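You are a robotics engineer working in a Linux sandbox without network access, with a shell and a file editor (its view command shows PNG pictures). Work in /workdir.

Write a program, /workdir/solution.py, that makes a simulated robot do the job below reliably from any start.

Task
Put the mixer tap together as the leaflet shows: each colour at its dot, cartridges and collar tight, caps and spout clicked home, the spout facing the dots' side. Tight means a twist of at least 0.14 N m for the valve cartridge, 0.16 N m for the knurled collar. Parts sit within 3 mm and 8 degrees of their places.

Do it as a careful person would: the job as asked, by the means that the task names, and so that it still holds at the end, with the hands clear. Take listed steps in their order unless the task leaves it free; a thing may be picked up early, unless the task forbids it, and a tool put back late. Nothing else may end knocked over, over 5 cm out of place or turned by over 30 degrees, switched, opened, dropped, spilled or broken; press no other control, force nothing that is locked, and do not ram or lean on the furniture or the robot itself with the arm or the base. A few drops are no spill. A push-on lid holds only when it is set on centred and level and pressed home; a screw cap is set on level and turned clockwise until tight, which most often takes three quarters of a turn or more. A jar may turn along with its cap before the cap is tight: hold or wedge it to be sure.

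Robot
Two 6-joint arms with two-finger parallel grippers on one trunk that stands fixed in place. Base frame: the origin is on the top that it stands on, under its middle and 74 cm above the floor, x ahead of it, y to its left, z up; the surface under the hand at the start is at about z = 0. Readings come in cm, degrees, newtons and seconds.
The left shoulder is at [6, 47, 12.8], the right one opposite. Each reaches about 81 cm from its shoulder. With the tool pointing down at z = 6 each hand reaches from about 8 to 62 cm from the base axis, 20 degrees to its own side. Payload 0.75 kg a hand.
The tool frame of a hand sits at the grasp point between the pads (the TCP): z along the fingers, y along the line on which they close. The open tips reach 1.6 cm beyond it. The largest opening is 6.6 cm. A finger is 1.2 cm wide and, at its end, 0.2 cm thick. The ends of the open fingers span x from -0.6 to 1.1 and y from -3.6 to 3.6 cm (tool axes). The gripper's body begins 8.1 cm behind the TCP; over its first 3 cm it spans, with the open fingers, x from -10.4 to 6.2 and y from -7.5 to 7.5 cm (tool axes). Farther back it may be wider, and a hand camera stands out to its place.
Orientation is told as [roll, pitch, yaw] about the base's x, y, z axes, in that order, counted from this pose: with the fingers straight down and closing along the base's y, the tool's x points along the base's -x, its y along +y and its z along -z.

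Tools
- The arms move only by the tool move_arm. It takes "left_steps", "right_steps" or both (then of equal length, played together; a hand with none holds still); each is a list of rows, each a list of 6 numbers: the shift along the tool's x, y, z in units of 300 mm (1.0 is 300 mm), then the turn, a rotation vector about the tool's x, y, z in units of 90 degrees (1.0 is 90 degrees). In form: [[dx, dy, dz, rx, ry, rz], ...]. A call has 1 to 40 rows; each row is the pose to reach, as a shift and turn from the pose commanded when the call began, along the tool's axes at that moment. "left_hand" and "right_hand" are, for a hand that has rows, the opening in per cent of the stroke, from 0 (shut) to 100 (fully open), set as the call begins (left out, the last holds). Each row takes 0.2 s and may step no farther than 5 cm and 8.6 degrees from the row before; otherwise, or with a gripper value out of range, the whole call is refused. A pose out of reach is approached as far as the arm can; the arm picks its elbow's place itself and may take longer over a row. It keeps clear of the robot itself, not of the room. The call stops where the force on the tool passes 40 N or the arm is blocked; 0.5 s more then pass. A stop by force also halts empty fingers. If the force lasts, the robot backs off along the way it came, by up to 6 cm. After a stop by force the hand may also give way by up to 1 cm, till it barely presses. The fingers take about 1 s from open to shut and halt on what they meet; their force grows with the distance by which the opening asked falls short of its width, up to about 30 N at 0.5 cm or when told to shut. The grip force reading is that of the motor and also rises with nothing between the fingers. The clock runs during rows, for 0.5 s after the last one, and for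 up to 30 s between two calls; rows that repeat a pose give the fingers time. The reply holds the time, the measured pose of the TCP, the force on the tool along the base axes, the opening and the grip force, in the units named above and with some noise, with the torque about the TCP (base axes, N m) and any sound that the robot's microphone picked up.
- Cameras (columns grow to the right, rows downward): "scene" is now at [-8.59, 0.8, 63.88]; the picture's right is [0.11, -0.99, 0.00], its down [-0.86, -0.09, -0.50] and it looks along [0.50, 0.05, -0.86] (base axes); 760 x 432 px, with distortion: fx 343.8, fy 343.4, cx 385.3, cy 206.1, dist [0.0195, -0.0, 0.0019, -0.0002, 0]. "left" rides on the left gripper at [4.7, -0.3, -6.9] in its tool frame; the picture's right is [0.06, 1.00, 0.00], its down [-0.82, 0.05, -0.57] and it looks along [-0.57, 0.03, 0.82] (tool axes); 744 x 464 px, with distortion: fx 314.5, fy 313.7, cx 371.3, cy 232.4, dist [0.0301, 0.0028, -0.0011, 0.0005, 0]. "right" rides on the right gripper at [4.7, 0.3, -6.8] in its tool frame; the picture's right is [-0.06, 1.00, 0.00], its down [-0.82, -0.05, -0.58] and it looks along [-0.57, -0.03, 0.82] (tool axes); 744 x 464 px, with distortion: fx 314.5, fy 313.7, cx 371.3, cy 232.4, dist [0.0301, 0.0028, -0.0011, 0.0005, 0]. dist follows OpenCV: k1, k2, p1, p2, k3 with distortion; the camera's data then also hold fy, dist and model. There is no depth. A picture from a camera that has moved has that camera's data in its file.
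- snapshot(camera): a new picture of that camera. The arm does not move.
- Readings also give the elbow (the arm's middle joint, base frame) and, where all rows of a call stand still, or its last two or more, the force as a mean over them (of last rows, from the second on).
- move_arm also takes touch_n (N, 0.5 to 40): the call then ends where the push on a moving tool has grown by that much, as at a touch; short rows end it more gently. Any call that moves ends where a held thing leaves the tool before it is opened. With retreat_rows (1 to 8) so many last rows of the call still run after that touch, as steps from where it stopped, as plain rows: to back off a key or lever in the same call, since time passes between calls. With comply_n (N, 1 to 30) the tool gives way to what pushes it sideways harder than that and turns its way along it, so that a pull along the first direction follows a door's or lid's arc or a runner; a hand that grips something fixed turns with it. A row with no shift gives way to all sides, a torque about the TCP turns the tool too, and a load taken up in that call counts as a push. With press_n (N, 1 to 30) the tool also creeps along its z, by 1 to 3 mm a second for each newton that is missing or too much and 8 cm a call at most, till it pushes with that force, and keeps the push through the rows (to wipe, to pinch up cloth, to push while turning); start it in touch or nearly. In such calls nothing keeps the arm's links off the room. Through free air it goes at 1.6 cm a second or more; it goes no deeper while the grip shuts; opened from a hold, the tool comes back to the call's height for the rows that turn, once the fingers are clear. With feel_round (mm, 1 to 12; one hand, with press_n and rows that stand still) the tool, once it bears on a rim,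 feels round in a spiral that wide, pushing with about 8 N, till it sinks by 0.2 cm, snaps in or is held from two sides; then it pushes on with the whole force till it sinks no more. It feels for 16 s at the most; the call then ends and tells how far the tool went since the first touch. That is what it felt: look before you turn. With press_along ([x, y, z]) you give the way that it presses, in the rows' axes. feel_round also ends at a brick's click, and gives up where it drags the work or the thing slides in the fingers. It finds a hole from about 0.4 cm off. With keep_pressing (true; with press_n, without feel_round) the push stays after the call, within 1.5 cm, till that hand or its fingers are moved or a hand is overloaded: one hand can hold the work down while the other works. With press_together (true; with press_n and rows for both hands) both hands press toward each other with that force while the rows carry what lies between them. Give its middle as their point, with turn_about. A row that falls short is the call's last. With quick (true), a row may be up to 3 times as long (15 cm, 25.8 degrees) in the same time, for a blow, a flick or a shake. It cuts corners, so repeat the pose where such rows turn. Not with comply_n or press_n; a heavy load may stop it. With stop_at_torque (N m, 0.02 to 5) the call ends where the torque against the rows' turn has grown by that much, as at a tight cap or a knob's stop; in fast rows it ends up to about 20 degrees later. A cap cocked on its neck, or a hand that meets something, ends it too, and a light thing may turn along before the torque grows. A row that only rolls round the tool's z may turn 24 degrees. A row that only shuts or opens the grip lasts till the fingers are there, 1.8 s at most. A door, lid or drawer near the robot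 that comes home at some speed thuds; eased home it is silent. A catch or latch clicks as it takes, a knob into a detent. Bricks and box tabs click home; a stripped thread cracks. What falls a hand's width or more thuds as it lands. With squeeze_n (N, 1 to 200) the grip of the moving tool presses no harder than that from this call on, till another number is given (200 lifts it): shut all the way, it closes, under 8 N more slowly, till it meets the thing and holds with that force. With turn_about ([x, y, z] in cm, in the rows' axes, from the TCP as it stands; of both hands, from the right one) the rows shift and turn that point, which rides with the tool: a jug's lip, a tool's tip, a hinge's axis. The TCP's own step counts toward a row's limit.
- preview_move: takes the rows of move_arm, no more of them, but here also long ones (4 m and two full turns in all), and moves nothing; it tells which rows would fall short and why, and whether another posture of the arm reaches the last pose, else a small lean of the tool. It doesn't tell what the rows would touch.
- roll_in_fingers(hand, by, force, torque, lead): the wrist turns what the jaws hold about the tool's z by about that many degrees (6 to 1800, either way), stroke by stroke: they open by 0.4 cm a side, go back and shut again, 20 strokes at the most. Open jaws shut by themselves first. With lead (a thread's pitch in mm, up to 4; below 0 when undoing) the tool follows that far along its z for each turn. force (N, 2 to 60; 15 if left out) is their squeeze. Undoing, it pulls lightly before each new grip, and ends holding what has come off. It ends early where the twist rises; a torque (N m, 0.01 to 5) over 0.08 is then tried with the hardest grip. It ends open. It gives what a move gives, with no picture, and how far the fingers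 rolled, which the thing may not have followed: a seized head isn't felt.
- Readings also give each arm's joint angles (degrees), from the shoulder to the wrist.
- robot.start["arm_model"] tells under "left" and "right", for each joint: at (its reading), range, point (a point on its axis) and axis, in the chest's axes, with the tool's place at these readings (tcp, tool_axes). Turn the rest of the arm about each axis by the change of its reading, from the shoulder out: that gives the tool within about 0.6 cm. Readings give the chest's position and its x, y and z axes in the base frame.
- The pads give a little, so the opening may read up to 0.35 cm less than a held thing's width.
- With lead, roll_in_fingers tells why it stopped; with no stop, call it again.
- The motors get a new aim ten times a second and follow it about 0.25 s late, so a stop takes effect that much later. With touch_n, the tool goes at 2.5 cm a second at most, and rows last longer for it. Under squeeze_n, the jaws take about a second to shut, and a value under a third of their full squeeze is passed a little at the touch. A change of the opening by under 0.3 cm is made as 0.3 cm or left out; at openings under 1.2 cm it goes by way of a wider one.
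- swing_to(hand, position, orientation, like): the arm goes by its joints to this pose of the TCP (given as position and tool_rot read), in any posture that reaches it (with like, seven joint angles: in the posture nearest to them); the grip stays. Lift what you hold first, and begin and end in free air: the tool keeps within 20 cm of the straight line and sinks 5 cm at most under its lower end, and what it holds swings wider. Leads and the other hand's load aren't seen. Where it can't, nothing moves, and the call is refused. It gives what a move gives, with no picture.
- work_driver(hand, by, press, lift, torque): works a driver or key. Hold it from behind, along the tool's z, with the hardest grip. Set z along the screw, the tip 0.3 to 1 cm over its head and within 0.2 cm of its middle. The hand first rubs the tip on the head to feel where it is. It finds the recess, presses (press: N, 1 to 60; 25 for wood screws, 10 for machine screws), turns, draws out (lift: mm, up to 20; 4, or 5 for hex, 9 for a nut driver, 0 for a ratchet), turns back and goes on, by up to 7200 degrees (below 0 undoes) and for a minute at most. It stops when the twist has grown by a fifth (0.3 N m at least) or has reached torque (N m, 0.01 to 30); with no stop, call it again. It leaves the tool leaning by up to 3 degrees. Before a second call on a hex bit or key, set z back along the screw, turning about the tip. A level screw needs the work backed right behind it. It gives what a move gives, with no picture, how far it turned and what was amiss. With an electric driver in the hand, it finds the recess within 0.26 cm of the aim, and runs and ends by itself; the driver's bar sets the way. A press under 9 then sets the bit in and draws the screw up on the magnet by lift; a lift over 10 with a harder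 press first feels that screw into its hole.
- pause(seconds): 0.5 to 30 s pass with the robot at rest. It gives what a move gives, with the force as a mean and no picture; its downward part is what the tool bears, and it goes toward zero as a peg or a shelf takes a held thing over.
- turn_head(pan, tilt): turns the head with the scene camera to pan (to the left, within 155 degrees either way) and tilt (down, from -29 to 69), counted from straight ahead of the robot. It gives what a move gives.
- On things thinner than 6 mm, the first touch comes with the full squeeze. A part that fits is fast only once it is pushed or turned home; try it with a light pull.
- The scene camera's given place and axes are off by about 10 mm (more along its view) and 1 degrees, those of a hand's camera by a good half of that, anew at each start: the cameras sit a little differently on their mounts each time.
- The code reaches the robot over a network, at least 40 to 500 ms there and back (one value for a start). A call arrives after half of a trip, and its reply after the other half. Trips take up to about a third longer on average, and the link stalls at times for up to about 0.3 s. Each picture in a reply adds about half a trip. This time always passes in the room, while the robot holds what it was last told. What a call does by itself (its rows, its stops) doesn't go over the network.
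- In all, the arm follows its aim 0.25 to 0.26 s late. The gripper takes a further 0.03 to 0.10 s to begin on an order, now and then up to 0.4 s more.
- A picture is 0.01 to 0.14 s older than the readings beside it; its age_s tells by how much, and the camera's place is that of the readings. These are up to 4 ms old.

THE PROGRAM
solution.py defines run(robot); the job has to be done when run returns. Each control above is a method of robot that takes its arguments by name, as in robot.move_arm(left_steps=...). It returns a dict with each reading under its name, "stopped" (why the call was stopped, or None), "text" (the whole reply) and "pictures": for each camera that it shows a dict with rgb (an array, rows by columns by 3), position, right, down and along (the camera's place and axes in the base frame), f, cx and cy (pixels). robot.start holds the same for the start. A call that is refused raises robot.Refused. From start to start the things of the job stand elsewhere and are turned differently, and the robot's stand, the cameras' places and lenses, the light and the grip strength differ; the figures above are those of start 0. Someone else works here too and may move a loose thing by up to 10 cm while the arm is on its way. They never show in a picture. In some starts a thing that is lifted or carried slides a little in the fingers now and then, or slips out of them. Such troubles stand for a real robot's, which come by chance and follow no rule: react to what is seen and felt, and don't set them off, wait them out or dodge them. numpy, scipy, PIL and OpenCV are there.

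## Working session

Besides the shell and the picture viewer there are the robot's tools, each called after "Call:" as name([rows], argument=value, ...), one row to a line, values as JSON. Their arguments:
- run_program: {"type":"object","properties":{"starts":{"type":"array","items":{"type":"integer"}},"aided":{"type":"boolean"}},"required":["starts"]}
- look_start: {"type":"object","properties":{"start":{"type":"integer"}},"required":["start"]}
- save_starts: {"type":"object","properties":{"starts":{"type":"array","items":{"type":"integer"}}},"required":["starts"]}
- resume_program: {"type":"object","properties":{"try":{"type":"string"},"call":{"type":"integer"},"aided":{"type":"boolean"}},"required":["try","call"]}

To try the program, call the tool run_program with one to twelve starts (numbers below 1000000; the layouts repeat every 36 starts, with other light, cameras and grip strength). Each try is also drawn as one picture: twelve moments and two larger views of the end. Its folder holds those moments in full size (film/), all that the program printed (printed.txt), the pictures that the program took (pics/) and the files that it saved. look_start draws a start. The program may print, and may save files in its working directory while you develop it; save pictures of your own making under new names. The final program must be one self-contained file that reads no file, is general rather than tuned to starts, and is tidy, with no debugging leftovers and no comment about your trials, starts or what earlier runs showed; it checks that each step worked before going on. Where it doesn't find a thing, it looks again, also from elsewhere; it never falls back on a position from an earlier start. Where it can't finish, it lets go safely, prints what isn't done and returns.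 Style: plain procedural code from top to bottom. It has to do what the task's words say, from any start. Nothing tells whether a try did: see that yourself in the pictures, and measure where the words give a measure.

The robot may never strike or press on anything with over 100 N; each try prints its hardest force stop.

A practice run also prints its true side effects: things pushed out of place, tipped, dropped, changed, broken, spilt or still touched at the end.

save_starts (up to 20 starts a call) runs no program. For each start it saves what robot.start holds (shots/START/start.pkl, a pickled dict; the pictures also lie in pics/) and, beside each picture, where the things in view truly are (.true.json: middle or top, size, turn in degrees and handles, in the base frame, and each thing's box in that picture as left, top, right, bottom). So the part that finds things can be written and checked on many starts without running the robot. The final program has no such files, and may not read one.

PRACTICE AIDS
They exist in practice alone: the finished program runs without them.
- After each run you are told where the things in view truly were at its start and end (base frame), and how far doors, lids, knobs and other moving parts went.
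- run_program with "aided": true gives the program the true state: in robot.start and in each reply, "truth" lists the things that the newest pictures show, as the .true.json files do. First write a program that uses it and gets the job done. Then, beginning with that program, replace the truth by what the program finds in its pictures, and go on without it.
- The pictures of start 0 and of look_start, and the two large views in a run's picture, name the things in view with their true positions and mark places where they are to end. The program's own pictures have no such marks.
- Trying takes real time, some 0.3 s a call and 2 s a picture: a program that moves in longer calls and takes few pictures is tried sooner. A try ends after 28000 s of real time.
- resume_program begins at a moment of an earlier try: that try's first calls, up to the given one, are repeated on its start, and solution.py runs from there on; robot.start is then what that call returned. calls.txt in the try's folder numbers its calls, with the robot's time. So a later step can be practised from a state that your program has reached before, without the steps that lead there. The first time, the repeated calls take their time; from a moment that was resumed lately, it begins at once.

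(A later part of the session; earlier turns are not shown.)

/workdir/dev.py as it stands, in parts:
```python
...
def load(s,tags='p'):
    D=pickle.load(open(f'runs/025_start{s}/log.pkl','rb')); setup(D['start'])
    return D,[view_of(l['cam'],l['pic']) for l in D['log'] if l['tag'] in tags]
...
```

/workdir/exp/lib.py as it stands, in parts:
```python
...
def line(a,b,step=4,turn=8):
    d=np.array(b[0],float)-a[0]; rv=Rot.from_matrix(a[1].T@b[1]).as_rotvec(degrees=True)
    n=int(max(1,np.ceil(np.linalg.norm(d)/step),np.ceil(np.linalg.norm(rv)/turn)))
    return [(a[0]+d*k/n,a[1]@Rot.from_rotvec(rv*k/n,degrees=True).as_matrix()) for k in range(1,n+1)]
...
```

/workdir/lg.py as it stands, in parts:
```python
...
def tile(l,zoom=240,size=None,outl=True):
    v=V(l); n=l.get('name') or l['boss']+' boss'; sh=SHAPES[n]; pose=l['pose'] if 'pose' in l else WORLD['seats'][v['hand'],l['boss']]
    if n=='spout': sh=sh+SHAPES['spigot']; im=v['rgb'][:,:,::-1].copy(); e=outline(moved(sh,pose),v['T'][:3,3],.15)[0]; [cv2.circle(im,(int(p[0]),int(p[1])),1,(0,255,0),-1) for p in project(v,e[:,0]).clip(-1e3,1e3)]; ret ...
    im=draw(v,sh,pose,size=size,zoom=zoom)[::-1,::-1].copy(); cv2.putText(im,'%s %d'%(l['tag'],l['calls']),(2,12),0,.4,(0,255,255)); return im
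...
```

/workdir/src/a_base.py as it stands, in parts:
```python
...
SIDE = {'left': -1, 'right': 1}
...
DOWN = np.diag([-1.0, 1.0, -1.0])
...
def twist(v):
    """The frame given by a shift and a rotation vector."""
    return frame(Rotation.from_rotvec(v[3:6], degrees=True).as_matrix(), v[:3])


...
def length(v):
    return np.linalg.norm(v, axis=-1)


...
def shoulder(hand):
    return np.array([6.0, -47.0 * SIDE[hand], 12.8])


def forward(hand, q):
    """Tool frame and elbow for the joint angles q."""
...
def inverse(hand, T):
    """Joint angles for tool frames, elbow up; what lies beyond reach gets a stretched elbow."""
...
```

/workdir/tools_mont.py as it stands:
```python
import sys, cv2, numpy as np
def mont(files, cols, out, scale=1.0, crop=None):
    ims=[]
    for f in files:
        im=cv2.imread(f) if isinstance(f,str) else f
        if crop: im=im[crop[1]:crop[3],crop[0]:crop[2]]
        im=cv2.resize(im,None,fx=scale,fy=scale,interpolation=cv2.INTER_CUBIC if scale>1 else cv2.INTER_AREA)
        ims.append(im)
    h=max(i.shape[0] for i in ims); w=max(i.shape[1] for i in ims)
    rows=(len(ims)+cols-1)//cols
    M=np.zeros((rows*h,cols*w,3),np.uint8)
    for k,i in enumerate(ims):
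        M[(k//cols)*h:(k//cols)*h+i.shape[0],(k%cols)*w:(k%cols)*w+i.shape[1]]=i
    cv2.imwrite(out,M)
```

```bash
cd /workdir; cat exp/m15.py; cat lg.py t4.py t5.py
```

```text
def run(robot):
    begin(robot); rng=np.random.default_rng(0); R=[]
    global drive
    plain=drive
    def drive(robot,hand,aims,**o):
        q0,c0=ARM[hand]['q'].copy(),ARM[hand]['command'].copy(); ok=plain(robot,hand,aims,**o)
        R.append(dict(h=hand,q0=q0,c0=c0,aims=np.array(aims),q=ARM[hand]['q'].copy(),F=ARM[hand]['force'],M=ARM[hand]['torque'],tag=DEBUG.get('tag'),ok=ok)); return ok
    for hand in SIDE:
        for r,b in ((30,30),(38,40),(46,25),(50,50),(54,35),(42,55)):
            for rep in range(2):
                DEBUG['tag']='far'; follow(robot,hand,sweep(ARM[hand]['q'],aloft(hand,r-4*rng.random(),b+rng.normal()*6,23,0,0)) if r<52 else sweep(ARM[hand]['q'],aloft(hand,46,b,23,0,0)),learn=False)
                DEBUG['tag']='arrive'; follow(robot,hand,sweep(ARM[hand]['q'],aloft(hand,r,b,18 if r>52 else 21,0,0)),learn=False); T=tips(hand)
                for dz in np.cumsum([.6,.6,1.3,.4,.4,.3]):
                    DEBUG['tag']='down'; follow(robot,hand,straight(hand,tips(hand),shifted(T,-dz*UP),.35),learn=False)
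                DEBUG['tag']='wait'; drive(robot,hand,[ARM[hand]['command']]*8)
        DEBUG['tag']='far'; follow(robot,hand,sweep(ARM[hand]['q'],aloft(hand,*PARKED)),learn=False)
    pickle.dump(R,open('mov.pkl','wb'))
from dev import *
def logs(run):
    d=glob.glob(f'runs/{run}*')[0]; L=[]
    with open(d+'/log.pkl','rb') as f:
        while 1:
            try: L.append(pickle.load(f))
            except EOFError: break
    S=pickle.load(open(d+'/state0.pkl','rb')); ARM.clear(); ARM.update(S['arm']); WORLD.clear(); WORLD.update(S['world'])
    return L
def V(l):
    v=dict(l['view']); v['rgb']=cv2.imdecode(v['rgb'],1); return v
def tile(l,zoom=240,size=None,outl=True):
    v=V(l); n=l.get('name') or l['boss']+' boss'; sh=SHAPES[n]; pose=l['pose'] if 'pose' in l else WORLD['seats'][v['hand'],l['boss']]
    if n=='spout': sh=sh+SHAPES['spigot']; im=v['rgb'][:,:,::-1].copy(); e=outline(moved(sh,pose),v['T'][:3,3],.15)[0]; [cv2.circle(im,(int(p[0]),int(p[1])),1,(0,255,0),-1) for p in project(v,e[:,0]).clip(-1e3,1e3)]; return cv2.resize(im[:,140:604],(zoom,zoom),interpolation=cv2.INTER_AREA)[::-1,::-1].copy()
    im=draw(v,sh,pose,size=size,zoom=zoom)[::-1,::-1].copy(); cv2.putText(im,'%s %d'%(l['tag'],l['calls']),(2,12),0,.4,(0,255,255)); return im
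if __name__=='__main__':
    L=logs(sys.argv[1]); ims=[tile(l,size=None if l['tag']=='seat' else 75 if 'ring' not in l['name'] and 'handle' not in l['name'] and 'collar' not in l['name'] else 110) for l in L if eval(sys.argv[2],dict(n=l.get('name',''),t=l['tag'],c=l['calls']))]
    mont(ims[:int(sys.argv[3]) if len(sys.argv)>3 else 24],6,'tmp/m.png',1)
from dev import *
def describe(T): return '%.0f/%.0f' % (np.degrees(np.arctan2(-T[0, 1], T[1, 1])), np.degrees(np.arctan2(T[2, 0], -T[2, 2])))
for s in S31[int(sys.argv[1])::2]:
    W=pickle.load(open(f'tmp/w{s}.pkl','rb')); WORLD.clear(); WORLD.update(W['world']); ARM.clear(); ARM.update(W['arm']); WORLD['things']=W['things']; furnish()
    WORLD['seats']={}
    for h in SIDE:
        ARM[h]['q']=aloft(h,*PARKED)
        for b,y in WORLD['bosses'].items():
            seat=WORLD['tap']@frame(p=[0,y,0])
            if np.isfinite(strain(h,tip_frame(seat[:3,3]+11.5*UP,SIDE[h]*45))): WORLD['seats'][h,b]=seat
    out=[]; t0=time.time(); tight=[]
    for name,boss in LEAFLET:
        loose=[t for t in WORLD['things'] if t['name']==name and not t.get('fitted')]
        th=max(loose,key=lambda t:(t['pose']-WORLD['tap'])[1,3]*WORLD['bosses'][boss]); o=name[:2]+name[-3:]+':'
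        for k in range(5):
            m=plan(th,boss)
            if m is None: o+='NONE%s'%th['pose'][:2,3].round(); th['fitted']=True; break
            h,g=m['hand'],m['grip']; T=th['pose']@m['turn']@g['T']; o+=h[0]+describe(T).split('/')[1]+('(%.0f)'%m['cost'] if m['cost']>(4 if m['place'] is None else 10) else '')
            if name=='spout': o+=' h%d z%.0f'%(g['heading'],g['T'][2,3])
            q=joints_for(h,backed(T,HOVER)); c,t=route(h,q,g['opening'],obstacles(),np.zeros((0,3))); tight.append(t)
            ARM[h]['q']=joints_for(h,shifted(T,(LIFT+(name=='spout'))*UP)); P=PARTS[name]
            goal=shifted(m['place'],LIFT*UP) if m['place'] is not None else shifted(WORLD['seats'].get((h,boss),WORLD['tap'])@yawed(m['angle']),(P['over']+ENTRY+.6)*UP)
            q=joints_for(h,goal@g['T']); c,t=route(h,q,g['width'],obstacles(th),carry(np.linalg.inv(g['T']),skin(SHAPES[name],.8))); tight.append(t); ARM[h]['q']=q
            if max(tight[-2:])>.2: o+='!%.1f,%.1f'%tuple(tight[-2:])
            if m['place'] is None: th['pose']=shifted(WORLD['seats'].get((h,boss),WORLD['tap'])@yawed(m['angle']),P['home']*UP); th['fitted']=True; break
            th['pose']=m['place']
        if name=='spout' and m:
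            for k in range(5):
                a=wrap(heading_of(WORLD['tap'])+180-heading_of(th['pose'])); m=plan_swivel(th,a); o+=' %s%.0f/%.0f(%.0f)'%(m['hand'][0],m['angle'],a,m['cost']); th['pose']=th['pose']@yawed(m['angle'])
                if m['angle']==a: break
        if '(' in o or '!' in o or 'NONE' in o or 'dge' in o or name=='spout': out.append(o)
    print(s,'%.0fs'%(time.time()-t0),' '.join(out),flush=True)
from dev import *
def describe(T): return '%.0f/%.0f' % (np.degrees(np.arctan2(-T[0, 1], T[1, 1])), np.degrees(np.arctan2(T[2, 0], -T[2, 2])))
def setup(s):
    W=pickle.load(open(f'tmp/w{s}.pkl','rb')); WORLD.clear(); WORLD.update(W['world']); ARM.clear(); ARM.update(W['arm']); WORLD['things']=W['things']; furnish(); WORLD['seats']={}
    for h in SIDE:
        ARM[h]['q']=aloft(h,*PARKED)
        for b,y in WORLD['bosses'].items():
            seat=WORLD['tap']@frame(p=[0,y,0])
            if np.isfinite(strain(h,tip_frame(seat[:3,3]+11.5*UP,SIDE[h]*45))): WORLD['seats'][h,b]=seat
if __name__=='__main__':
  setup(1); th=[t for t in WORLD['things'] if t['name']=='red cartridge'][0]
  m=plan(th,'red'); print(th['pose'][:3,2:].T,m['place'][:3,2:].T); th['pose']=m['place']; room=obstacles(th)
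  places,onward=resting_places('red cartridge','red',room); turns=symmetries('x'); print(len(places),np.sort(onward)[:5])

  for g in grips('red cartridge'):
    p=np.degrees(np.arctan2(g['T'][2,0],-g['T'][2,2]))
    if 30<abs(p)<60:
        F=th['pose']@turns@g['T']; c=visit_cost('left',F,g['opening'],room); w=onward<13
        print('%.0f'%p,strain('left',F).min(),c.min(),(strain('left',places[w]@g['T'])+onward[w]).min(),visit_cost('left',places[w]@g['T'],g['opening'],room,onward[w],60).min())
```

```bash
cd /workdir; cat dev.py | head -40; cat > t6.py <<'E'
from dev import *
np.set_printoptions(precision=2,suppress=True,linewidth=200)
R=pickle.load(open('runs/034_start0/mov.pkl','rb'))
print(len(R))
for r in R[:38]:
    print('%-6s'%r['tag'],r['h'][0],'dq',r['q']-r['q0'],'dc',r['aims'][-1]-r['c0'],'lead',r['aims'][-1]-r['q'])
E
python3 t6.py
```

```text
import pickle,sys,time,glob
for f in sorted(glob.glob('/workdir/src/[a-y]_*.py')): exec(compile(open(f).read(),f,'exec'))
from tools_mont import mont
np.set_printoptions(precision=2,suppress=True,linewidth=220)
DEBUG={}
def setup(start):
    for h in SIDE:
        T=read_tool(h,start); M=np.linalg.inv(T)@stated_pose(start['pictures'][h])
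        ARM[h]={'base':np.eye(4),'offset':np.zeros(6),'tips':frame(p=[.38,0,1.6]),'stated mount':M,'mount':M,'width':6.6}
def load(s,tags='p'):
    D=pickle.load(open(f'runs/025_start{s}/log.pkl','rb')); setup(D['start'])
    return D,[view_of(l['cam'],l['pic']) for l in D['log'] if l['tag'] in tags]
NAMES=['seat seal','base ring','shroud','handle']*2+['strainer','bush','spout seal','red cartridge','red cap','blue cartridge','blue cap','collar']
def true_pose(n,t):
    c=np.array(t['centre'])
    if 'cart' in n and t['tilt']>45: return frame(turn(2,t['yaw'])@turn(1,90),np.r_[c[:2],1.35]-2.9*turn(2,t['yaw'])[:,0])
    return frame(turn(2,t['yaw']),[c[0],c[1],0])
def draw(view,shape,pose,others=(),size=None,zoom=200,col=(0,255,0),txt=''):
    e,sk,_=outline(moved(shape,pose),view['T'][:3,3],.15,others); px=project(view,e[:,0]); c=(px.min(0)+px.max(0))/2; h=size or np.ptp(px,axis=0).max()*.62+3; k=zoom/2/h
    im=cv2.warpAffine(view['rgb'][:,:,::-1],np.array([[k,0,zoom/2-k*c[0]],[0,k,zoom/2-k*c[1]]]),(zoom,zoom),flags=cv2.INTER_CUBIC)
    for p in (px-c)*k+zoom/2: cv2.circle(im,(int(p[0]*16),int(p[1]*16)),10,col,-1,cv2.LINE_AA,4)
    cv2.putText(im,txt,(2,12),0,.4,(0,255,255)); return im
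def seeing(views,p,n=6):
    V=[v for v in views if sample(prepare(v)['clear'],project(v,p+np.array([[1.5,0,0],[-1.5,0,0],[0,1.5,0],[0,-1.5,0]]))).all()]
    return sorted(V,key=lambda v:length(v['T'][:3,3]-p)**2/(v['T'][2,3]-p[2]))[:n]
XY=[[1,0,0,0,0,0],[0,1,0,0,0,0]]
def note(*a): print(*a)
def load31(s):
    D=pickle.load(open(f'runs/031_start{s}/survey.pkl','rb')); ARM.clear(); ARM.update(D['arm'])
    for v in D['views']: v['rgb']=cv2.imdecode(v['rgb'],1); v['hand']=v['camera']
    return D['views'],D['truth']
S31=[1,2,3,4,5,6,7,8,9,15]
def pack(V): return [dict({k:x for k,x in v.items() if k not in('edges','colours','clear')},rgb=cv2.imencode('.png',v['rgb'])[1]) for v in V]
def unpack(V): return [dict(v,rgb=cv2.imdecode(v['rgb'],1)) for v in V]
def loadk(s,tag='k'):
    D=pickle.load(open(f'tmp/{tag}{s}.pkl','rb')); ARM.clear(); ARM.update(D['arm']); D['views']=unpack(D['views']); return D

def armstate(): return {h:{k:x for k,x in ARM[h].items() if k!='finger misfit'} for h in ARM}
def refingers(V):
    for h in SIDE:
218
far    l dq [22.29  7.14 -7.64 -0.31  1.6   0.89] dc [22.01  8.06 -8.45 -0.2   1.8   0.77] lead [ 0.37  0.59 -0.61 -0.5   0.27  0.32]
arrive l dq [ 0.89  4.86 -0.99 -0.1  -3.57  0.07] dc [ 0.79  4.75 -0.79  0.   -4.36 -0.25] lead [ 0.28  0.48 -0.42 -0.4  -0.51  0.  ]
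down   l dq [ 0.04  0.11  0.96 -0.1  -0.97 -0.26] dc [ 0.    0.01  1.7   0.   -0.64  0.  ] lead [ 0.24  0.39  0.33 -0.3  -0.19  0.26]
down   l dq [ 0.11  0.14  0.91  0.31 -0.86  0.59] dc [ 0.09  0.    1.09  0.6  -1.15  0.56] lead [ 0.23  0.25  0.5  -0.   -0.48  0.23]
down   l dq [ 0.01  0.14  2.42 -0.   -2.76 -0.41] dc [ 0.03  0.24  2.28 -0.4  -2.49 -0.26] lead [ 0.25  0.34  0.37 -0.4  -0.21  0.39]
down   l dq [-0.02 -0.03  0.7   0.   -0.87  0.28] dc [-0.03  0.    0.68  0.   -0.77  0.24] lead [ 0.24  0.37  0.35 -0.4  -0.1   0.36]
down   l dq [ 0.18  0.09  0.74 -0.2  -0.72  0.1 ] dc [ 0.    0.2   0.67  0.   -0.77 -0.25] lead [ 0.06  0.49  0.28 -0.2  -0.14  0.01]
down   l dq [-0.02  0.07  0.56  0.   -0.63 -0.02] dc [ 0.    0.08  0.5   0.   -0.58 -0.  ] lead [ 0.08  0.49  0.22 -0.2  -0.09  0.03]
wait   l dq [ 0.03  0.03  0.08  0.   -0.02  0.03] dc [0. 0. 0. 0. 0. 0.] lead [ 0.05  0.46  0.14 -0.2  -0.07 -0.  ]
far    l dq [ 0.07 -0.84 -9.61 -0.01 10.25 -0.6 ] dc [  0.    -1.74 -10.47  -0.2   10.61  -0.3 ] lead [-0.02 -0.45 -0.72 -0.4   0.29  0.3 ]
arrive l dq [-0.41  0.5   3.22 -0.1  -3.62  0.08] dc [-0.33  1.22  4.41  0.   -4.22  0.  ] lead [ 0.06  0.26  0.47 -0.3  -0.31  0.22]
down   l dq [-0.05  0.01  1.04 -0.   -1.05 -0.05] dc [ 0.    0.23  0.81  0.   -0.85  0.  ] lead [ 0.11  0.49  0.24 -0.3  -0.1   0.27]
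down   l dq [ 0.35  0.23  1.01  0.   -1.14  0.55] dc [ 0.54  0.06  1.08  0.   -1.15  0.35] lead [ 0.3   0.32  0.32 -0.3  -0.11  0.07]
down   l dq [ 0.03  0.12  2.21 -0.   -2.44  0.02] dc [-0.23  0.18  2.28  0.   -2.49 -0.25] lead [ 0.04  0.38  0.38 -0.3  -0.16 -0.21]
down   l dq [-0.01  0.05  0.85  0.   -0.9  -0.01] dc [ 0.    0.12  0.68 -0.   -0.77 -0.  ] lead [ 0.06  0.45  0.21 -0.3  -0.03 -0.19]
down   l dq [-0.02  0.09  0.68  0.   -0.77 -0.02] dc [ 0.    0.1   0.67  0.   -0.77 -0.  ] lead [ 0.07  0.46  0.2  -0.3  -0.03 -0.18]
down   l dq [ 0.    0.08  0.48  0.   -0.56 -0.  ] dc [ 0.    0.08  0.5   0.   -0.58 -0.  ] lead [ 0.07  0.46  0.21 -0.3  -0.05 -0.18]
wait   l dq [0.   0.04 0.06 0.   0.   0.  ] dc [0. 0. 0. 0. 0. 0.] lead [ 0.07  0.42  0.16 -0.3  -0.05 -0.18]
far    l dq [ 11.94   8.36 -19.93  -0.2   11.48  -0.35] dc [ 12.09   8.23 -20.56   0.    11.65  -0.1 ] lead [ 0.22  0.29 -0.47 -0.1   0.12  0.08]
arrive l dq [-2.06  5.86 -3.43  0.4  -2.62 -0.05] dc [-2.4   6.17 -3.75  0.4  -2.83 -0.  ] lead [-0.12  0.61 -0.78 -0.1  -0.08  0.13]
down   l dq [-0.01  0.25  0.82  0.   -0.68  0.08] dc [ 0.    0.    2.11  0.   -1.08  0.  ] lead [-0.11  0.35  0.51 -0.1  -0.48  0.04]
down   l dq [ 0.   -0.01  1.09  0.   -0.98  0.2 ] dc [ 0.   -1.07  1.12  0.   -1.14  0.18] lead [-0.11 -0.7   0.54 -0.1  -0.65  0.03]
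down   l dq [-0.02 -0.04  2.43 -0.   -2.7  -0.03] dc [ 0.    0.14  2.33  0.   -2.45 -0.01] lead [-0.09 -0.53  0.44 -0.1  -0.4   0.05]
down   l dq [-0.01  0.    0.57  0.   -0.57 -0.02] dc [ 0.    0.    0.69  0.   -0.75 -0.  ] lead [-0.08 -0.53  0.56 -0.1  -0.58  0.06]
down   l dq [ 0.54  0.01  1.02 -0.   -1.23  0.03] dc [ 0.72  1.04  0.68  0.   -0.75 -0.  ] lead [ 0.11  0.5   0.22 -0.1  -0.09  0.03]
down   l dq [-0.02  0.04  0.6   0.   -0.54 -0.02] dc [-0.23  0.06  0.5   0.   -0.56 -0.  ] lead [-0.11  0.52  0.12 -0.1  -0.11  0.04]
wait   l dq [-0.03 -0.03  0.15  0.   -0.12 -0.03] dc [0. 0. 0. 0. 0. 0.] lead [-0.07  0.54 -0.03 -0.1   0.01  0.08]
far    l dq [ 5.04 -4.59 -4.91 -0.3   9.41 -0.13] dc [ 5.42 -5.68 -5.58 -0.4   9.85 -0.16] lead [ 0.31 -0.54 -0.69 -0.2   0.45  0.05]
arrive l dq [-5.62  4.79 -2.38  0.   -2.11 -0.02] dc [-5.91  5.51 -1.86  0.   -3.12  0.  ] lead [ 0.01  0.18 -0.17 -0.2  -0.56  0.06]
down   l dq [ 0.01 -0.01  1.06 -0.   -1.15  0.01] dc [ 0.   0.   1.5  0.  -0.6  0. ] lead [-0.01  0.19  0.27 -0.2  -0.01  0.05]
down   l dq [-0.02  0.02  0.96  0.   -0.79 -0.02] dc [ 0.    0.    1.13  0.   -1.14  0.  ] lead [ 0.01  0.16  0.44 -0.2  -0.36  0.06]
down   l dq [-0.03  0.06  2.47 -0.   -2.63 -0.03] dc [ 0.    0.4   2.34  0.   -2.45  0.  ] lead [ 0.04  0.51  0.31 -0.2  -0.19  0.09]
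down   l dq [ 0.33 -0.    0.83  0.   -0.82  0.33] dc [ 0.6   0.06  0.69  0.   -0.75  0.51] lead [ 0.31  0.56  0.17 -0.2  -0.11  0.27]
down   l dq [ 0.    0.17  0.51 -0.   -0.78  0.  ] dc [-0.23  0.07  0.68  0.   -0.75 -0.25] lead [ 0.07  0.46  0.35 -0.2  -0.08  0.02]
down   l dq [ 0.02  0.08  0.65  0.   -0.53  0.02] dc [ 0.    0.06  0.5   0.   -0.56 -0.  ] lead [ 0.05  0.44  0.2  -0.2  -0.12  0.  ]
wait   l dq [ 0.    0.01  0.07  0.   -0.07 -0.  ] dc [0. 0. 0. 0. 0. 0.] lead [ 0.05  0.43  0.14 -0.2  -0.04  0.  ]
far    l dq [-23.17  12.1  -27.55   0.2   15.05  -0.34] dc [-22.96  12.05 -28.19   0.    15.37  -0.26] lead [ 0.26  0.38 -0.5  -0.4   0.28  0.07]
arrive l dq [ 7.88  4.5  -3.09 -0.   -1.31 -0.13] dc [ 7.82  4.49 -2.99  0.   -1.9   0.  ] lead [ 0.21  0.37 -0.4  -0.4  -0.31  0.2 ]
```

```bash
cd /workdir; cat > t6.py <<'E'
from dev import *
import matplotlib; matplotlib.use('Agg'); import matplotlib.pyplot as plt
fig,ax=plt.subplots(6,6,figsize=(20,15))
for k,(s,h) in enumerate([(s,h) for s in (0,1,2) for h in SIDE]):
    R=[r for r in pickle.load(open(f'runs/034_start{s}/mov.pkl','rb')) if r['h']==h]
    dq=np.array([r['q']-r['q0'] for r in R]); L=np.array([r['aims'][-1]-r['q'] for r in R]); q=np.array([r['q'] for r in R])
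    reach=length((forward(h,q)[0][:,:3,3]-shoulder(h))[:,:2])
    for j in range(6):
        a=ax[j,k]; a.scatter(np.sign(dq[:,j])*np.log10(1+np.abs(dq[:,j])/.05),L[:,j],c=reach,s=14,cmap='jet'); a.grid(); a.set_title(f's{s} {h} j{j}',fontsize=9); a.set_ylim(-1.3,1.3)
plt.tight_layout(); plt.savefig('tmp/m.png',dpi=70)
E
python3 t6.py 2>&1 | tail -3
```

```text
    import matplotlib; matplotlib.use('Agg'); import matplotlib.pyplot as plt
    ^^^^^^^^^^^^^^^^^
ModuleNotFoundError: No module named 'matplotlib'
```

```bash
cd /workdir; cat > plot.py <<'E'
import numpy as np, cv2
def scat(x,y,c=None,xl=None,yl=None,title='',size=(300,220),grid=(1,.5),line=False):
    W,H=size; im=np.full((H,W,3),255,np.uint8); x,y=np.array(x,float),np.array(y,float)
    xl=xl or (x.min()-1e-6,x.max()+1e-6); yl=yl or (y.min()-1e-6,y.max()+1e-6)
    X=lambda v:int((v-xl[0])/(xl[1]-xl[0])*(W-10)+5); Y=lambda v:int(H-5-(v-yl[0])/(yl[1]-yl[0])*(H-10))
    for g in np.arange(np.ceil(xl[0]/grid[0])*grid[0],xl[1],grid[0]): cv2.line(im,(X(g),0),(X(g),H),(120,)*3 if abs(g)<1e-6 else (220,)*3)
    for g in np.arange(np.ceil(yl[0]/grid[1])*grid[1],yl[1],grid[1]): cv2.line(im,(0,Y(g)),(W,Y(g)),(120,)*3 if abs(g)<1e-6 else (220,)*3); cv2.putText(im,'%g'%round(g,3),(1,Y(g)),0,.3,(90,90,90))
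    col=np.zeros((len(x),3),int) if c is None else cv2.applyColorMap((255*(np.array(c,float)-np.min(c))/(np.ptp(c)+1e-9)).astype(np.uint8)[:,None],cv2.COLORMAP_JET)[:,0]
    for k,(a,b,cc) in enumerate(zip(x,y,col)):
        cv2.circle(im,(X(a),Y(b)),2,tuple(int(v) for v in cc),-1)
        if line and k: cv2.line(im,(X(x[k-1]),Y(y[k-1])),(X(a),Y(b)),(150,150,150))
    cv2.putText(im,title,(25,12),0,.4,(0,0,0)); cv2.rectangle(im,(0,0),(W-1,H-1),(0,0,0)); return im
def sheet(ims,cols,f='tmp/m.png'):
    ims=ims+[np.full_like(ims[0],255)]*(-len(ims)%cols); cv2.imwrite(f,np.vstack([np.hstack(ims[i:i+cols]) for i in range(0,len(ims),cols)]))
E
cat > t6.py <<'E'
from dev import *
from plot import *
ims=[]
for j in range(6):
  for k,(s,h) in enumerate([(s,h) for s in (0,1,2) for h in SIDE]):
    R=[r for r in pickle.load(open(f'runs/034_start{s}/mov.pkl','rb')) if r['h']==h]
    dq=np.array([r['q']-r['q0'] for r in R]); L=np.array([r['aims'][-1]-r['q'] for r in R]); q=np.array([r['q'] for r in R])
    reach=length((forward(h,q)[0][:,:3,3]-shoulder(h))[:,:2])
    ims.append(scat(np.sign(dq[:,j])*np.log10(1+np.abs(dq[:,j])/.05),L[:,j],reach,(-3,3),(-1.3,1.3),f's{s} {h} j{j}',(260,200)))
sheet(ims,6)
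E
python3 t6.py 2>&1 | tail -3
```

```text
(no output)
```

View /workdir/tmp/m.png

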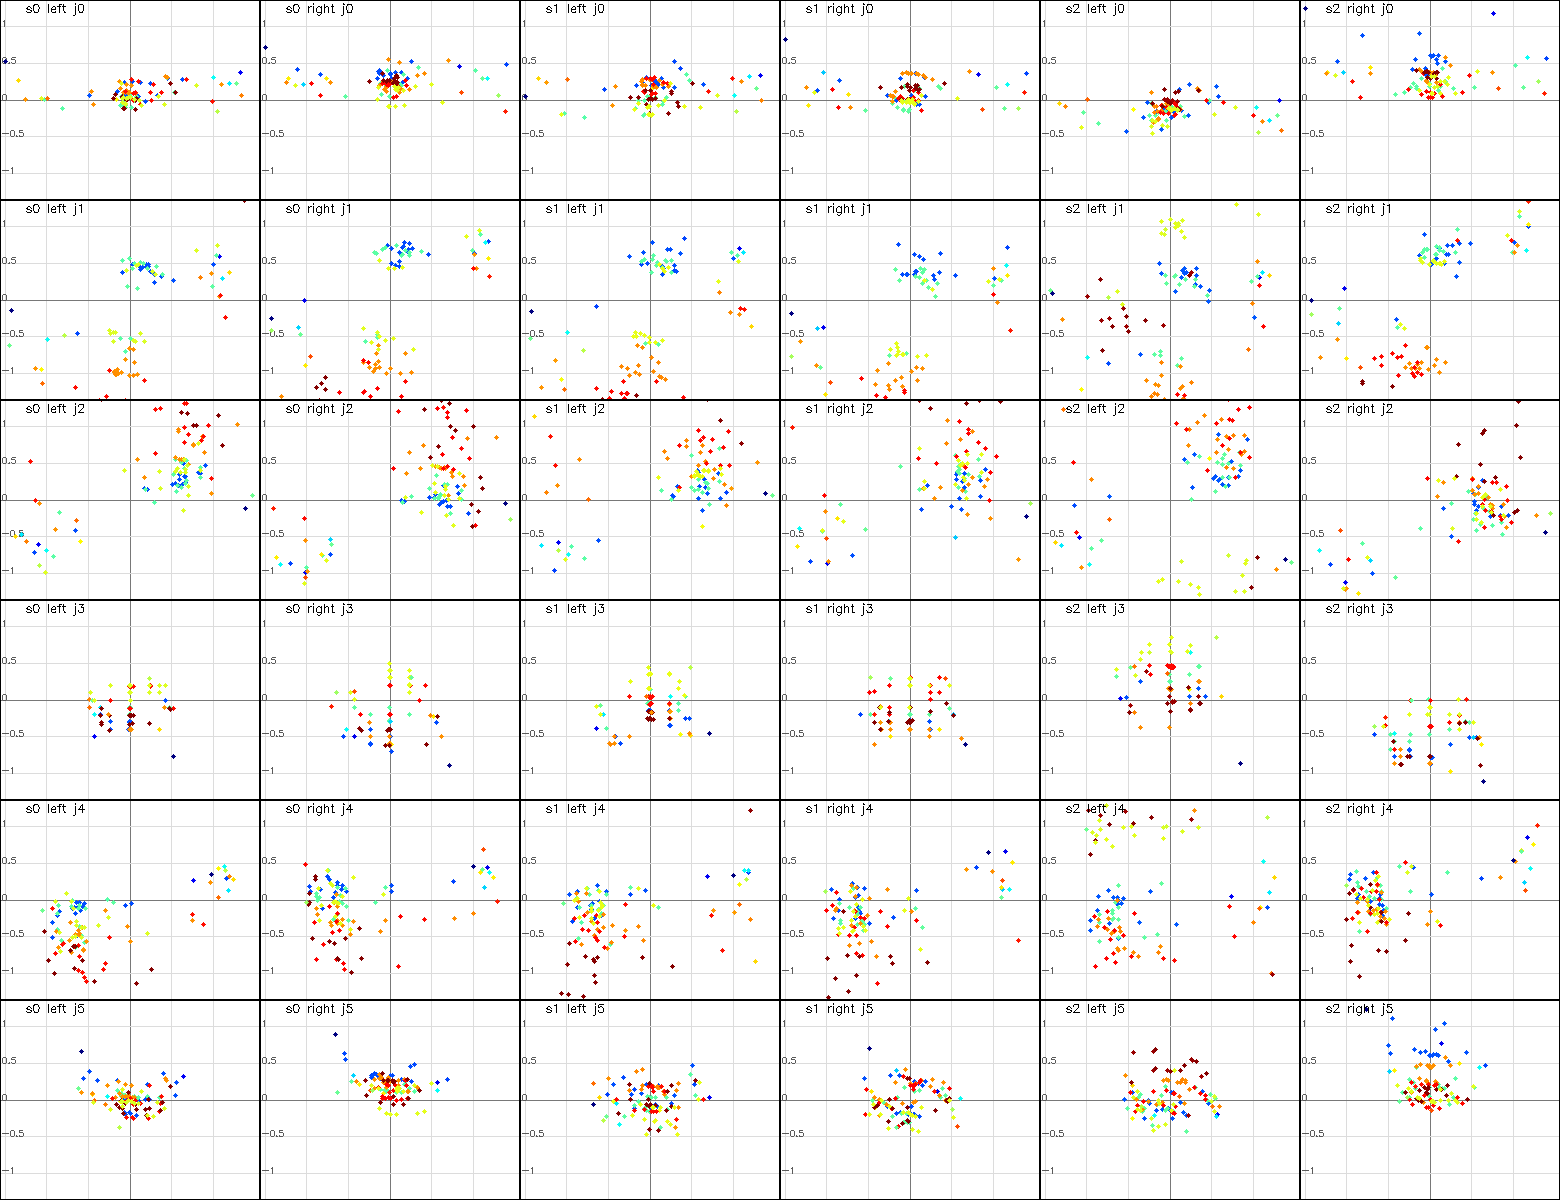

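```bash
cd /workdir; cat > t6.py <<'E'
from dev import *
from plot import *
ims=[[] for j in range(6)]
for k,(s,h) in enumerate([(s,h) for s in (0,1,2) for h in SIDE]):
    R=[r for r in pickle.load(open(f'runs/034_start{s}/mov.pkl','rb')) if r['h']==h]
    T0=forward(h,R[0]['c0'])[0]
    dq=np.array([r['q']-r['q0'] for r in R]); A=np.array([r['aims'][-1] for r in R]); q=np.array([r['q'] for r in R]); tag=np.array([r['tag'] for r in R])
    TA=forward(h,A)[0]; T,el=forward(h,q); reach=length((T[:,:3,3]-shoulder(h))[:,:2]); er=length((el-shoulder(h))[:,:2])
    use=(np.abs(dq)>.12)&(tag!='far')[:,None]&(tag!='wait')[:,None]
    def leads(x): return inverse(h,T0@twist(x[:6])@np.linalg.inv(T0)@TA)-q
    def res(x):
        sag=np.zeros_like(q); sag[:,1]=x[12]*reach/40; sag[:,2]=x[13]*(reach-er)/30; 
        fr=np.tile(x[6:12],(len(q),1)); fr[:,1]+=x[14]*(reach-40)/40
        return (leads(x)-sag-np.sign(dq)*fr)
    x=least_squares(lambda x:np.r_[res(x)[use],x*.01],np.zeros(15),loss='soft_l1',f_scale=.1).x
    r=res(x); print(s,h,'D',x[:6],'fr',x[6:12],'sag',x[12:],'rms',np.array([r[use[:,j],j].std() for j in range(6)]), 'rot0',Rotation.from_matrix((T0@twist(x[:6]))[:3,:3]@DOWN).as_euler('xyz',degrees=True))
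    L=leads(x)
    for j in range(6): ims[j].append(scat(np.sign(dq[:,j])*np.log10(1+np.abs(dq[:,j])/.05),L[:,j],reach,(-3,3),(-1.6,1.3),f's{s} {h} j{j}',(260,200)))
sheet(sum(ims,[]),6)
E
python3 t6.py 2>&1 | tail -8
```

```text
0 left D [-0.01  0.03 -0.31  0.57 -0.67 -0.01] fr [ 0.1   0.58  0.52  0.05  0.19 -0.03] sag [-0.75 -0.58  0.9 ] rms [0.1  0.64 0.57 0.1  0.38 0.12] rot0 [-0.57 -1.94 -7.99]
0 right D [-0.03 -0.07  0.16 -0.97 -1.1   0.13] fr [ 0.08  0.72  0.49  0.08  1.05 -0.06] sag [-0.93  0.1   0.83] rms [0.11 0.34 0.37 0.13 0.44 0.13] rot0 [ 0.98 -2.37  7.86]
1 left D [-0.07 -0.08  0.28  0.87 -0.93  0.04] fr [0.12 0.77 0.36 0.13 1.27 0.02] sag [-1.14  0.43 -0.52] rms [0.14 0.84 1.15 0.1  0.55 0.19] rot0 [-0.66 -2.2  -8.04]
1 right D [-0.01 -0.02 -0.26 -0.71 -0.94  0.09] fr [0.08 0.53 0.43 0.03 0.32 0.05] sag [-0.92 -0.45  1.06] rms [0.12 0.52 0.68 0.11 0.37 0.11] rot0 [ 0.71 -2.21  7.9 ]
2 left D [ 0.25  0.18 -0.36 -0.17 -0.14  0.15] fr [ 0.14  0.37  0.5  -0.04 -0.21  0.06] sag [-0.94  0.25  0.28] rms [0.14 0.68 1.15 0.25 0.85 0.18] rot0 [-0.02 -1.41 -8.16]
2 right D [ 0.01 -0.11  0.01 -1.04 -0.8  -0.04] fr [ 0.02  0.68  0.53  0.12  0.57 -0.09] sag [-0.79 -0.35  1.  ] rms [0.17 0.27 0.39 0.15 0.27 0.16] rot0 [ 0.84 -2.07  8.03]
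```

View /workdir/tmp/m.png

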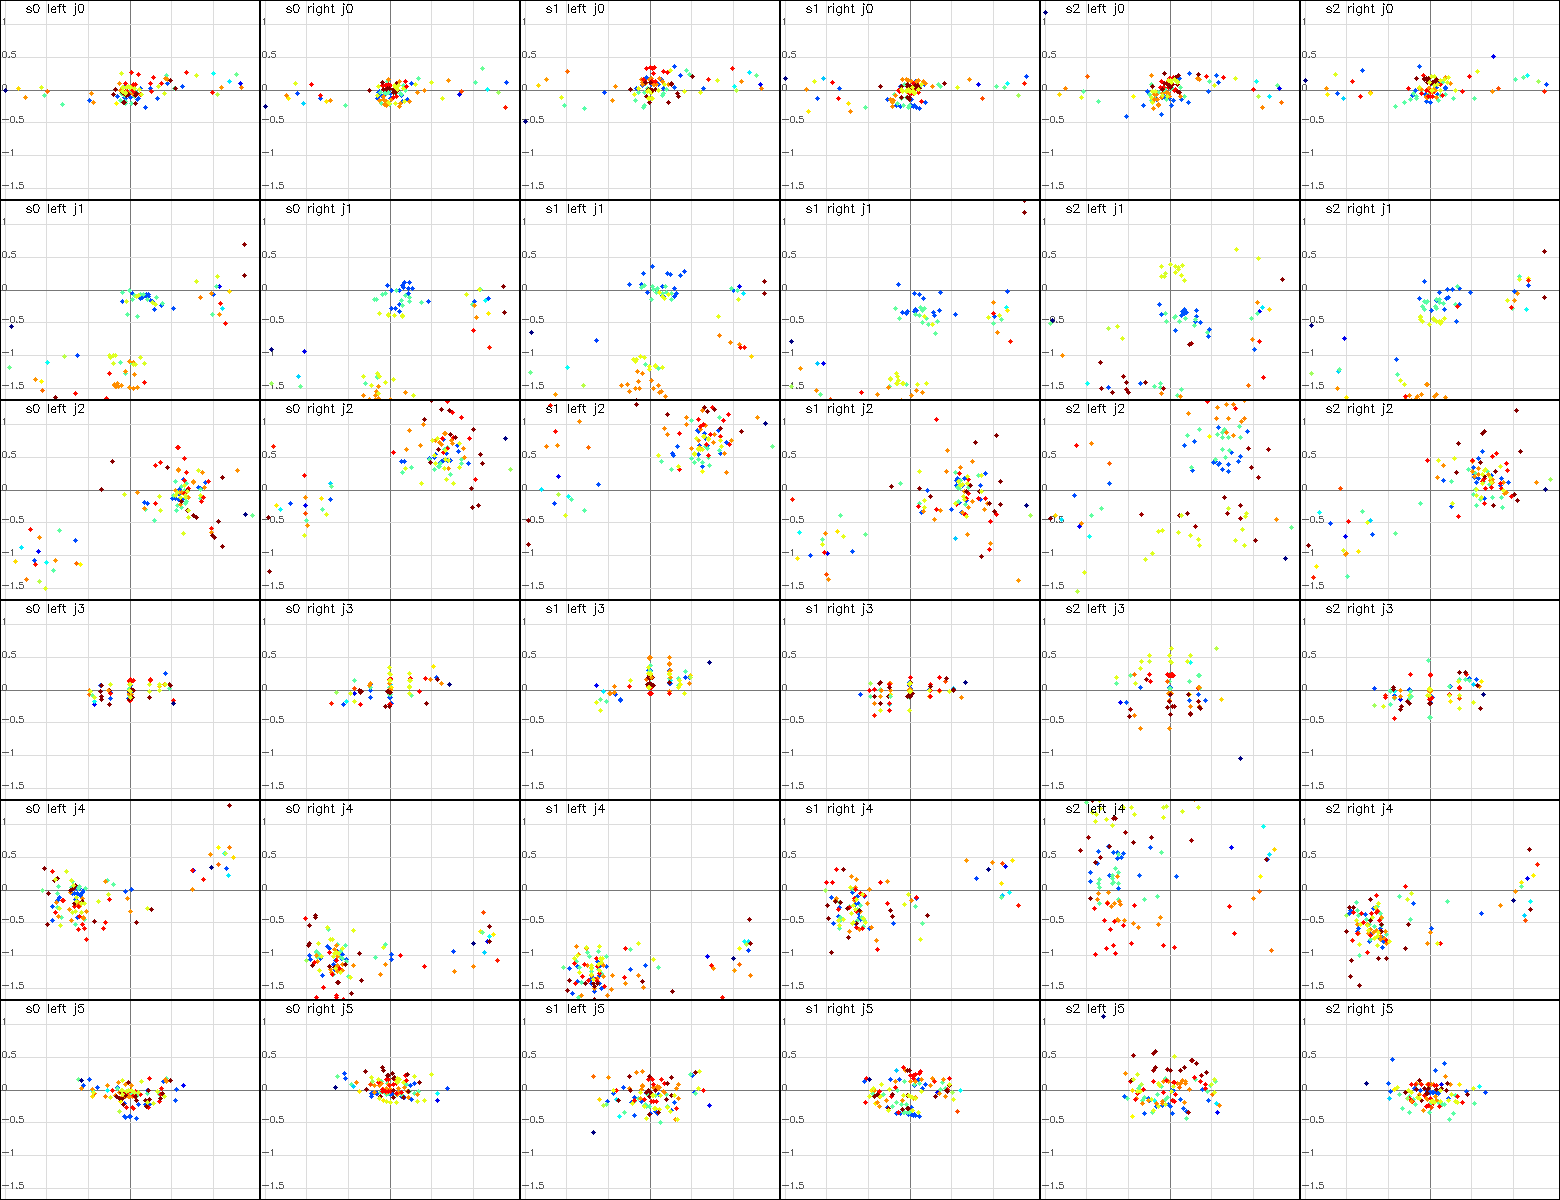

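```bash
cd /workdir; cat runs/034_start*/notes.txt | head; cat > t7.py <<'E'
from dev import *
R=[r for r in pickle.load(open('runs/034_start0/mov.pkl','rb')) if r['h']=='right']
for r in R[37:46]+R[55:64]+R[73:82]:
    h=r['h']; T0,T1,C0,C1=[forward(h,x)[0] for x in (r['q0'],r['q'],r['c0'],r['aims'][-1])]
    print('%-6s'%r['tag'],int(r['ok']),'q',r['q'][[1,2,4]].round(),'dq',(r['q']-r['q0'])[[1,2,4]],'dc',(r['aims'][-1]-r['c0'])[[1,2,4]],'lead',(r['aims'][-1]-r['q'])[[1,2,4]],'dp',(T1-T0)[:3,3],'F',r['F'])
E
python3 t7.py
```

```text
STOP left ['left hand out of reach, approached as far as the arm can: row 7 (row 7: the arm is stretched; short by 0.5 cm and 0.0 degrees)', "left joints allow a turn about the tool's z of: [170.0, -170.0]"]
arrive 1 q [22. 60. 98.] dq [ 5.93 -5.18 -0.84] dc [ 5.8  -4.94 -1.24] lead [ 0.44 -0.55 -0.08] dp [ 2.98  0.34 -1.97] F [-7.  -3.3 -3.5]
down   1 q [22. 61. 97.] dq [-0.04  1.01 -0.87] dc [-1.11  2.   -1.1 ] lead [-0.63  0.44 -0.32] dp [ 0.02 -0.01 -0.49] F [5.8 3.4 2. ]
down   1 q [22. 63. 96.] dq [-0.06  1.51 -1.25] dc [-0.16  1.4  -1.24] lead [-0.73  0.33 -0.31] dp [-0.01  0.   -0.74] F [7.9 2.9 2.5]
down   1 q [22. 65. 93.] dq [-0.04  2.86 -2.72] dc [-0.23  2.85 -2.62] lead [-0.92  0.32 -0.2 ] dp [ 0.06  0.01 -1.46] F [9.  3.3 1.7]
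down   1 q [22. 66. 93.] dq [ 0.04  0.71 -0.65] dc [-0.04  0.83 -0.79] lead [-1.    0.44 -0.35] dp [-0.1   0.21 -0.4 ] F [8.2 3.2 2.5]
down   1 q [22. 67. 92.] dq [-0.17  0.82 -0.85] dc [-0.03  0.81 -0.78] lead [-0.86  0.43 -0.28] dp [ 0.01 -0.01 -0.29] F [7.7 4.2 1.6]
down   1 q [22. 67. 91.] dq [ 0.12  0.28 -0.39] dc [-0.01  0.59 -0.58] lead [-0.99  0.75 -0.47] dp [ 0.04  0.05 -0.24] F [7.5 2.8 2.6]
wait   1 q [22. 67. 91.] dq [-0.06  0.09 -0.03] dc [0. 0. 0.] lead [-0.93  0.66 -0.43] dp [-0.02 -0.02  0.  ] F [6.4 2.7 1.7]
far    1 q [16. 65. 99.] dq [-5.22 -2.11  7.52] dc [-5.18 -3.5   8.34] lead [-0.89 -0.74  0.38] dp [-2.02 -2.29  5.22] F [ 1.2 -0.2 -3.7]
arrive 1 q [ 34.  42. 105.] dq [-0.12  5.67 -5.16] dc [-1.29  5.45 -4.65] lead [-0.85 -0.35  0.49] dp [ 3.06 -1.51 -2.73] F [ 9.  10.2  4.6]
down   1 q [ 34.  43. 104.] dq [-0.16  1.66 -1.4 ] dc [-0.14  2.42 -1.97] lead [-0.83  0.41 -0.09] dp [-0.01  0.13 -0.7 ] F [7.2 7.6 3.7]
down   1 q [ 34.  45. 102.] dq [ 0.04  1.49 -1.13] dc [-0.44  1.93 -1.49] lead [-1.32  0.85 -0.45] dp [ 0.09 -0.01 -0.8 ] F [7.1 9.  3.4]
down   1 q [33. 49. 99.] dq [-0.77  4.04 -3.17] dc [-0.72  3.76 -3.04] lead [-1.27  0.57 -0.31] dp [-0.01 -0.03 -1.4 ] F [8.1 9.6 3.2]
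down   1 q [33. 50. 98.] dq [-0.17  1.18 -0.91] dc [-0.17  1.06 -0.89] lead [-1.27  0.45 -0.29] dp [-0.02 -0.02 -0.46] F [8.2 9.8 3.3]
down   1 q [33. 51. 98.] dq [-0.1   0.85 -0.75] dc [-0.15  1.02 -0.87] lead [-1.32  0.63 -0.42] dp [-0.01  0.02 -0.35] F [8.4 9.2 3. ]
down   1 q [32. 52. 97.] dq [-0.16  0.94 -0.88] dc [-0.1   0.74 -0.65] lead [-1.26  0.43 -0.18] dp [ 0.03  0.   -0.35] F [ 8.2 10.3  2.9]
wait   1 q [32. 52. 97.] dq [-0.05  0.01  0.04] dc [0. 0. 0.] lead [-1.21  0.43 -0.23] dp [-0.01 -0.02  0.04] F [6.9 9.1 2. ]
far    1 q [ 28.  46. 105.] dq [-3.9  -5.37  8.68] dc [-3.47 -6.86  9.59] lead [-0.77 -1.06  0.68] dp [-2.99 -0.47  6.15] F [-0.1  1.4 -2.3]
arrive 1 q [ 51.  14. 115.] dq [ 27.44 -40.23  12.3 ] dc [ 30.8  -44.6   13.91] lead [ 1.97 -3.52  1.43] dp [ 6.3   4.32 -4.54] F [-1.8 -1.9  0. ]
down   1 q [ 48.  22. 111.] dq [-2.9   8.19 -4.58] dc [-6.07 11.86 -6.08] lead [-1.2   0.15 -0.07] dp [ 0.03  0.05 -1.2 ] F [8.8 6.  1.5]
down   1 q [ 46.  27. 108.] dq [-1.74  4.79 -3.06] dc [-1.6   4.28 -2.67] lead [-1.06 -0.36  0.32] dp [ 0.02 -0.   -0.73] F [12.8  8.7  3.2]
down   1 q [ 45.  32. 104.] dq [-1.32  5.04 -3.52] dc [-2.04  6.41 -4.37] lead [-1.78  1.   -0.53] dp [ 0.04  0.02 -1.29] F [12.   7.1  2.3]
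down   1 q [ 45.  33. 103.] dq [-0.38  1.26 -0.88] dc [-0.43  1.58 -1.15] lead [-1.83  1.32 -0.8 ] dp [-0.01 -0.01 -0.28] F [7.5 6.  1.1]
down   1 q [ 44.  35. 102.] dq [-0.5   1.83 -1.33] dc [-0.37  1.46 -1.09] lead [-1.69  0.95 -0.56] dp [-0.01 -0.01 -0.46] F [10.3  6.5  1.2]
down   1 q [ 44.  35. 101.] dq [ 0.01  0.45 -0.36] dc [-0.24  1.03 -0.79] lead [-1.94  1.52 -0.99] dp [ 0.    0.02 -0.24] F [12.6  8.4  3.4]
wait   1 q [ 44.  36. 101.] dq [-0.2   0.28 -0.19] dc [0. 0. 0.] lead [-1.75  1.24 -0.8 ] dp [-0.02  0.    0.04] F [10.7  7.2  2.4]
far    1 q [ 24.  54. 103.] dq [-20.47  18.37   1.7 ] dc [-20.05  17.98   2.24] lead [-1.33  0.85 -0.26] dp [-6.37 -4.43  8.76] F [8.7 7.1 4.4]
```

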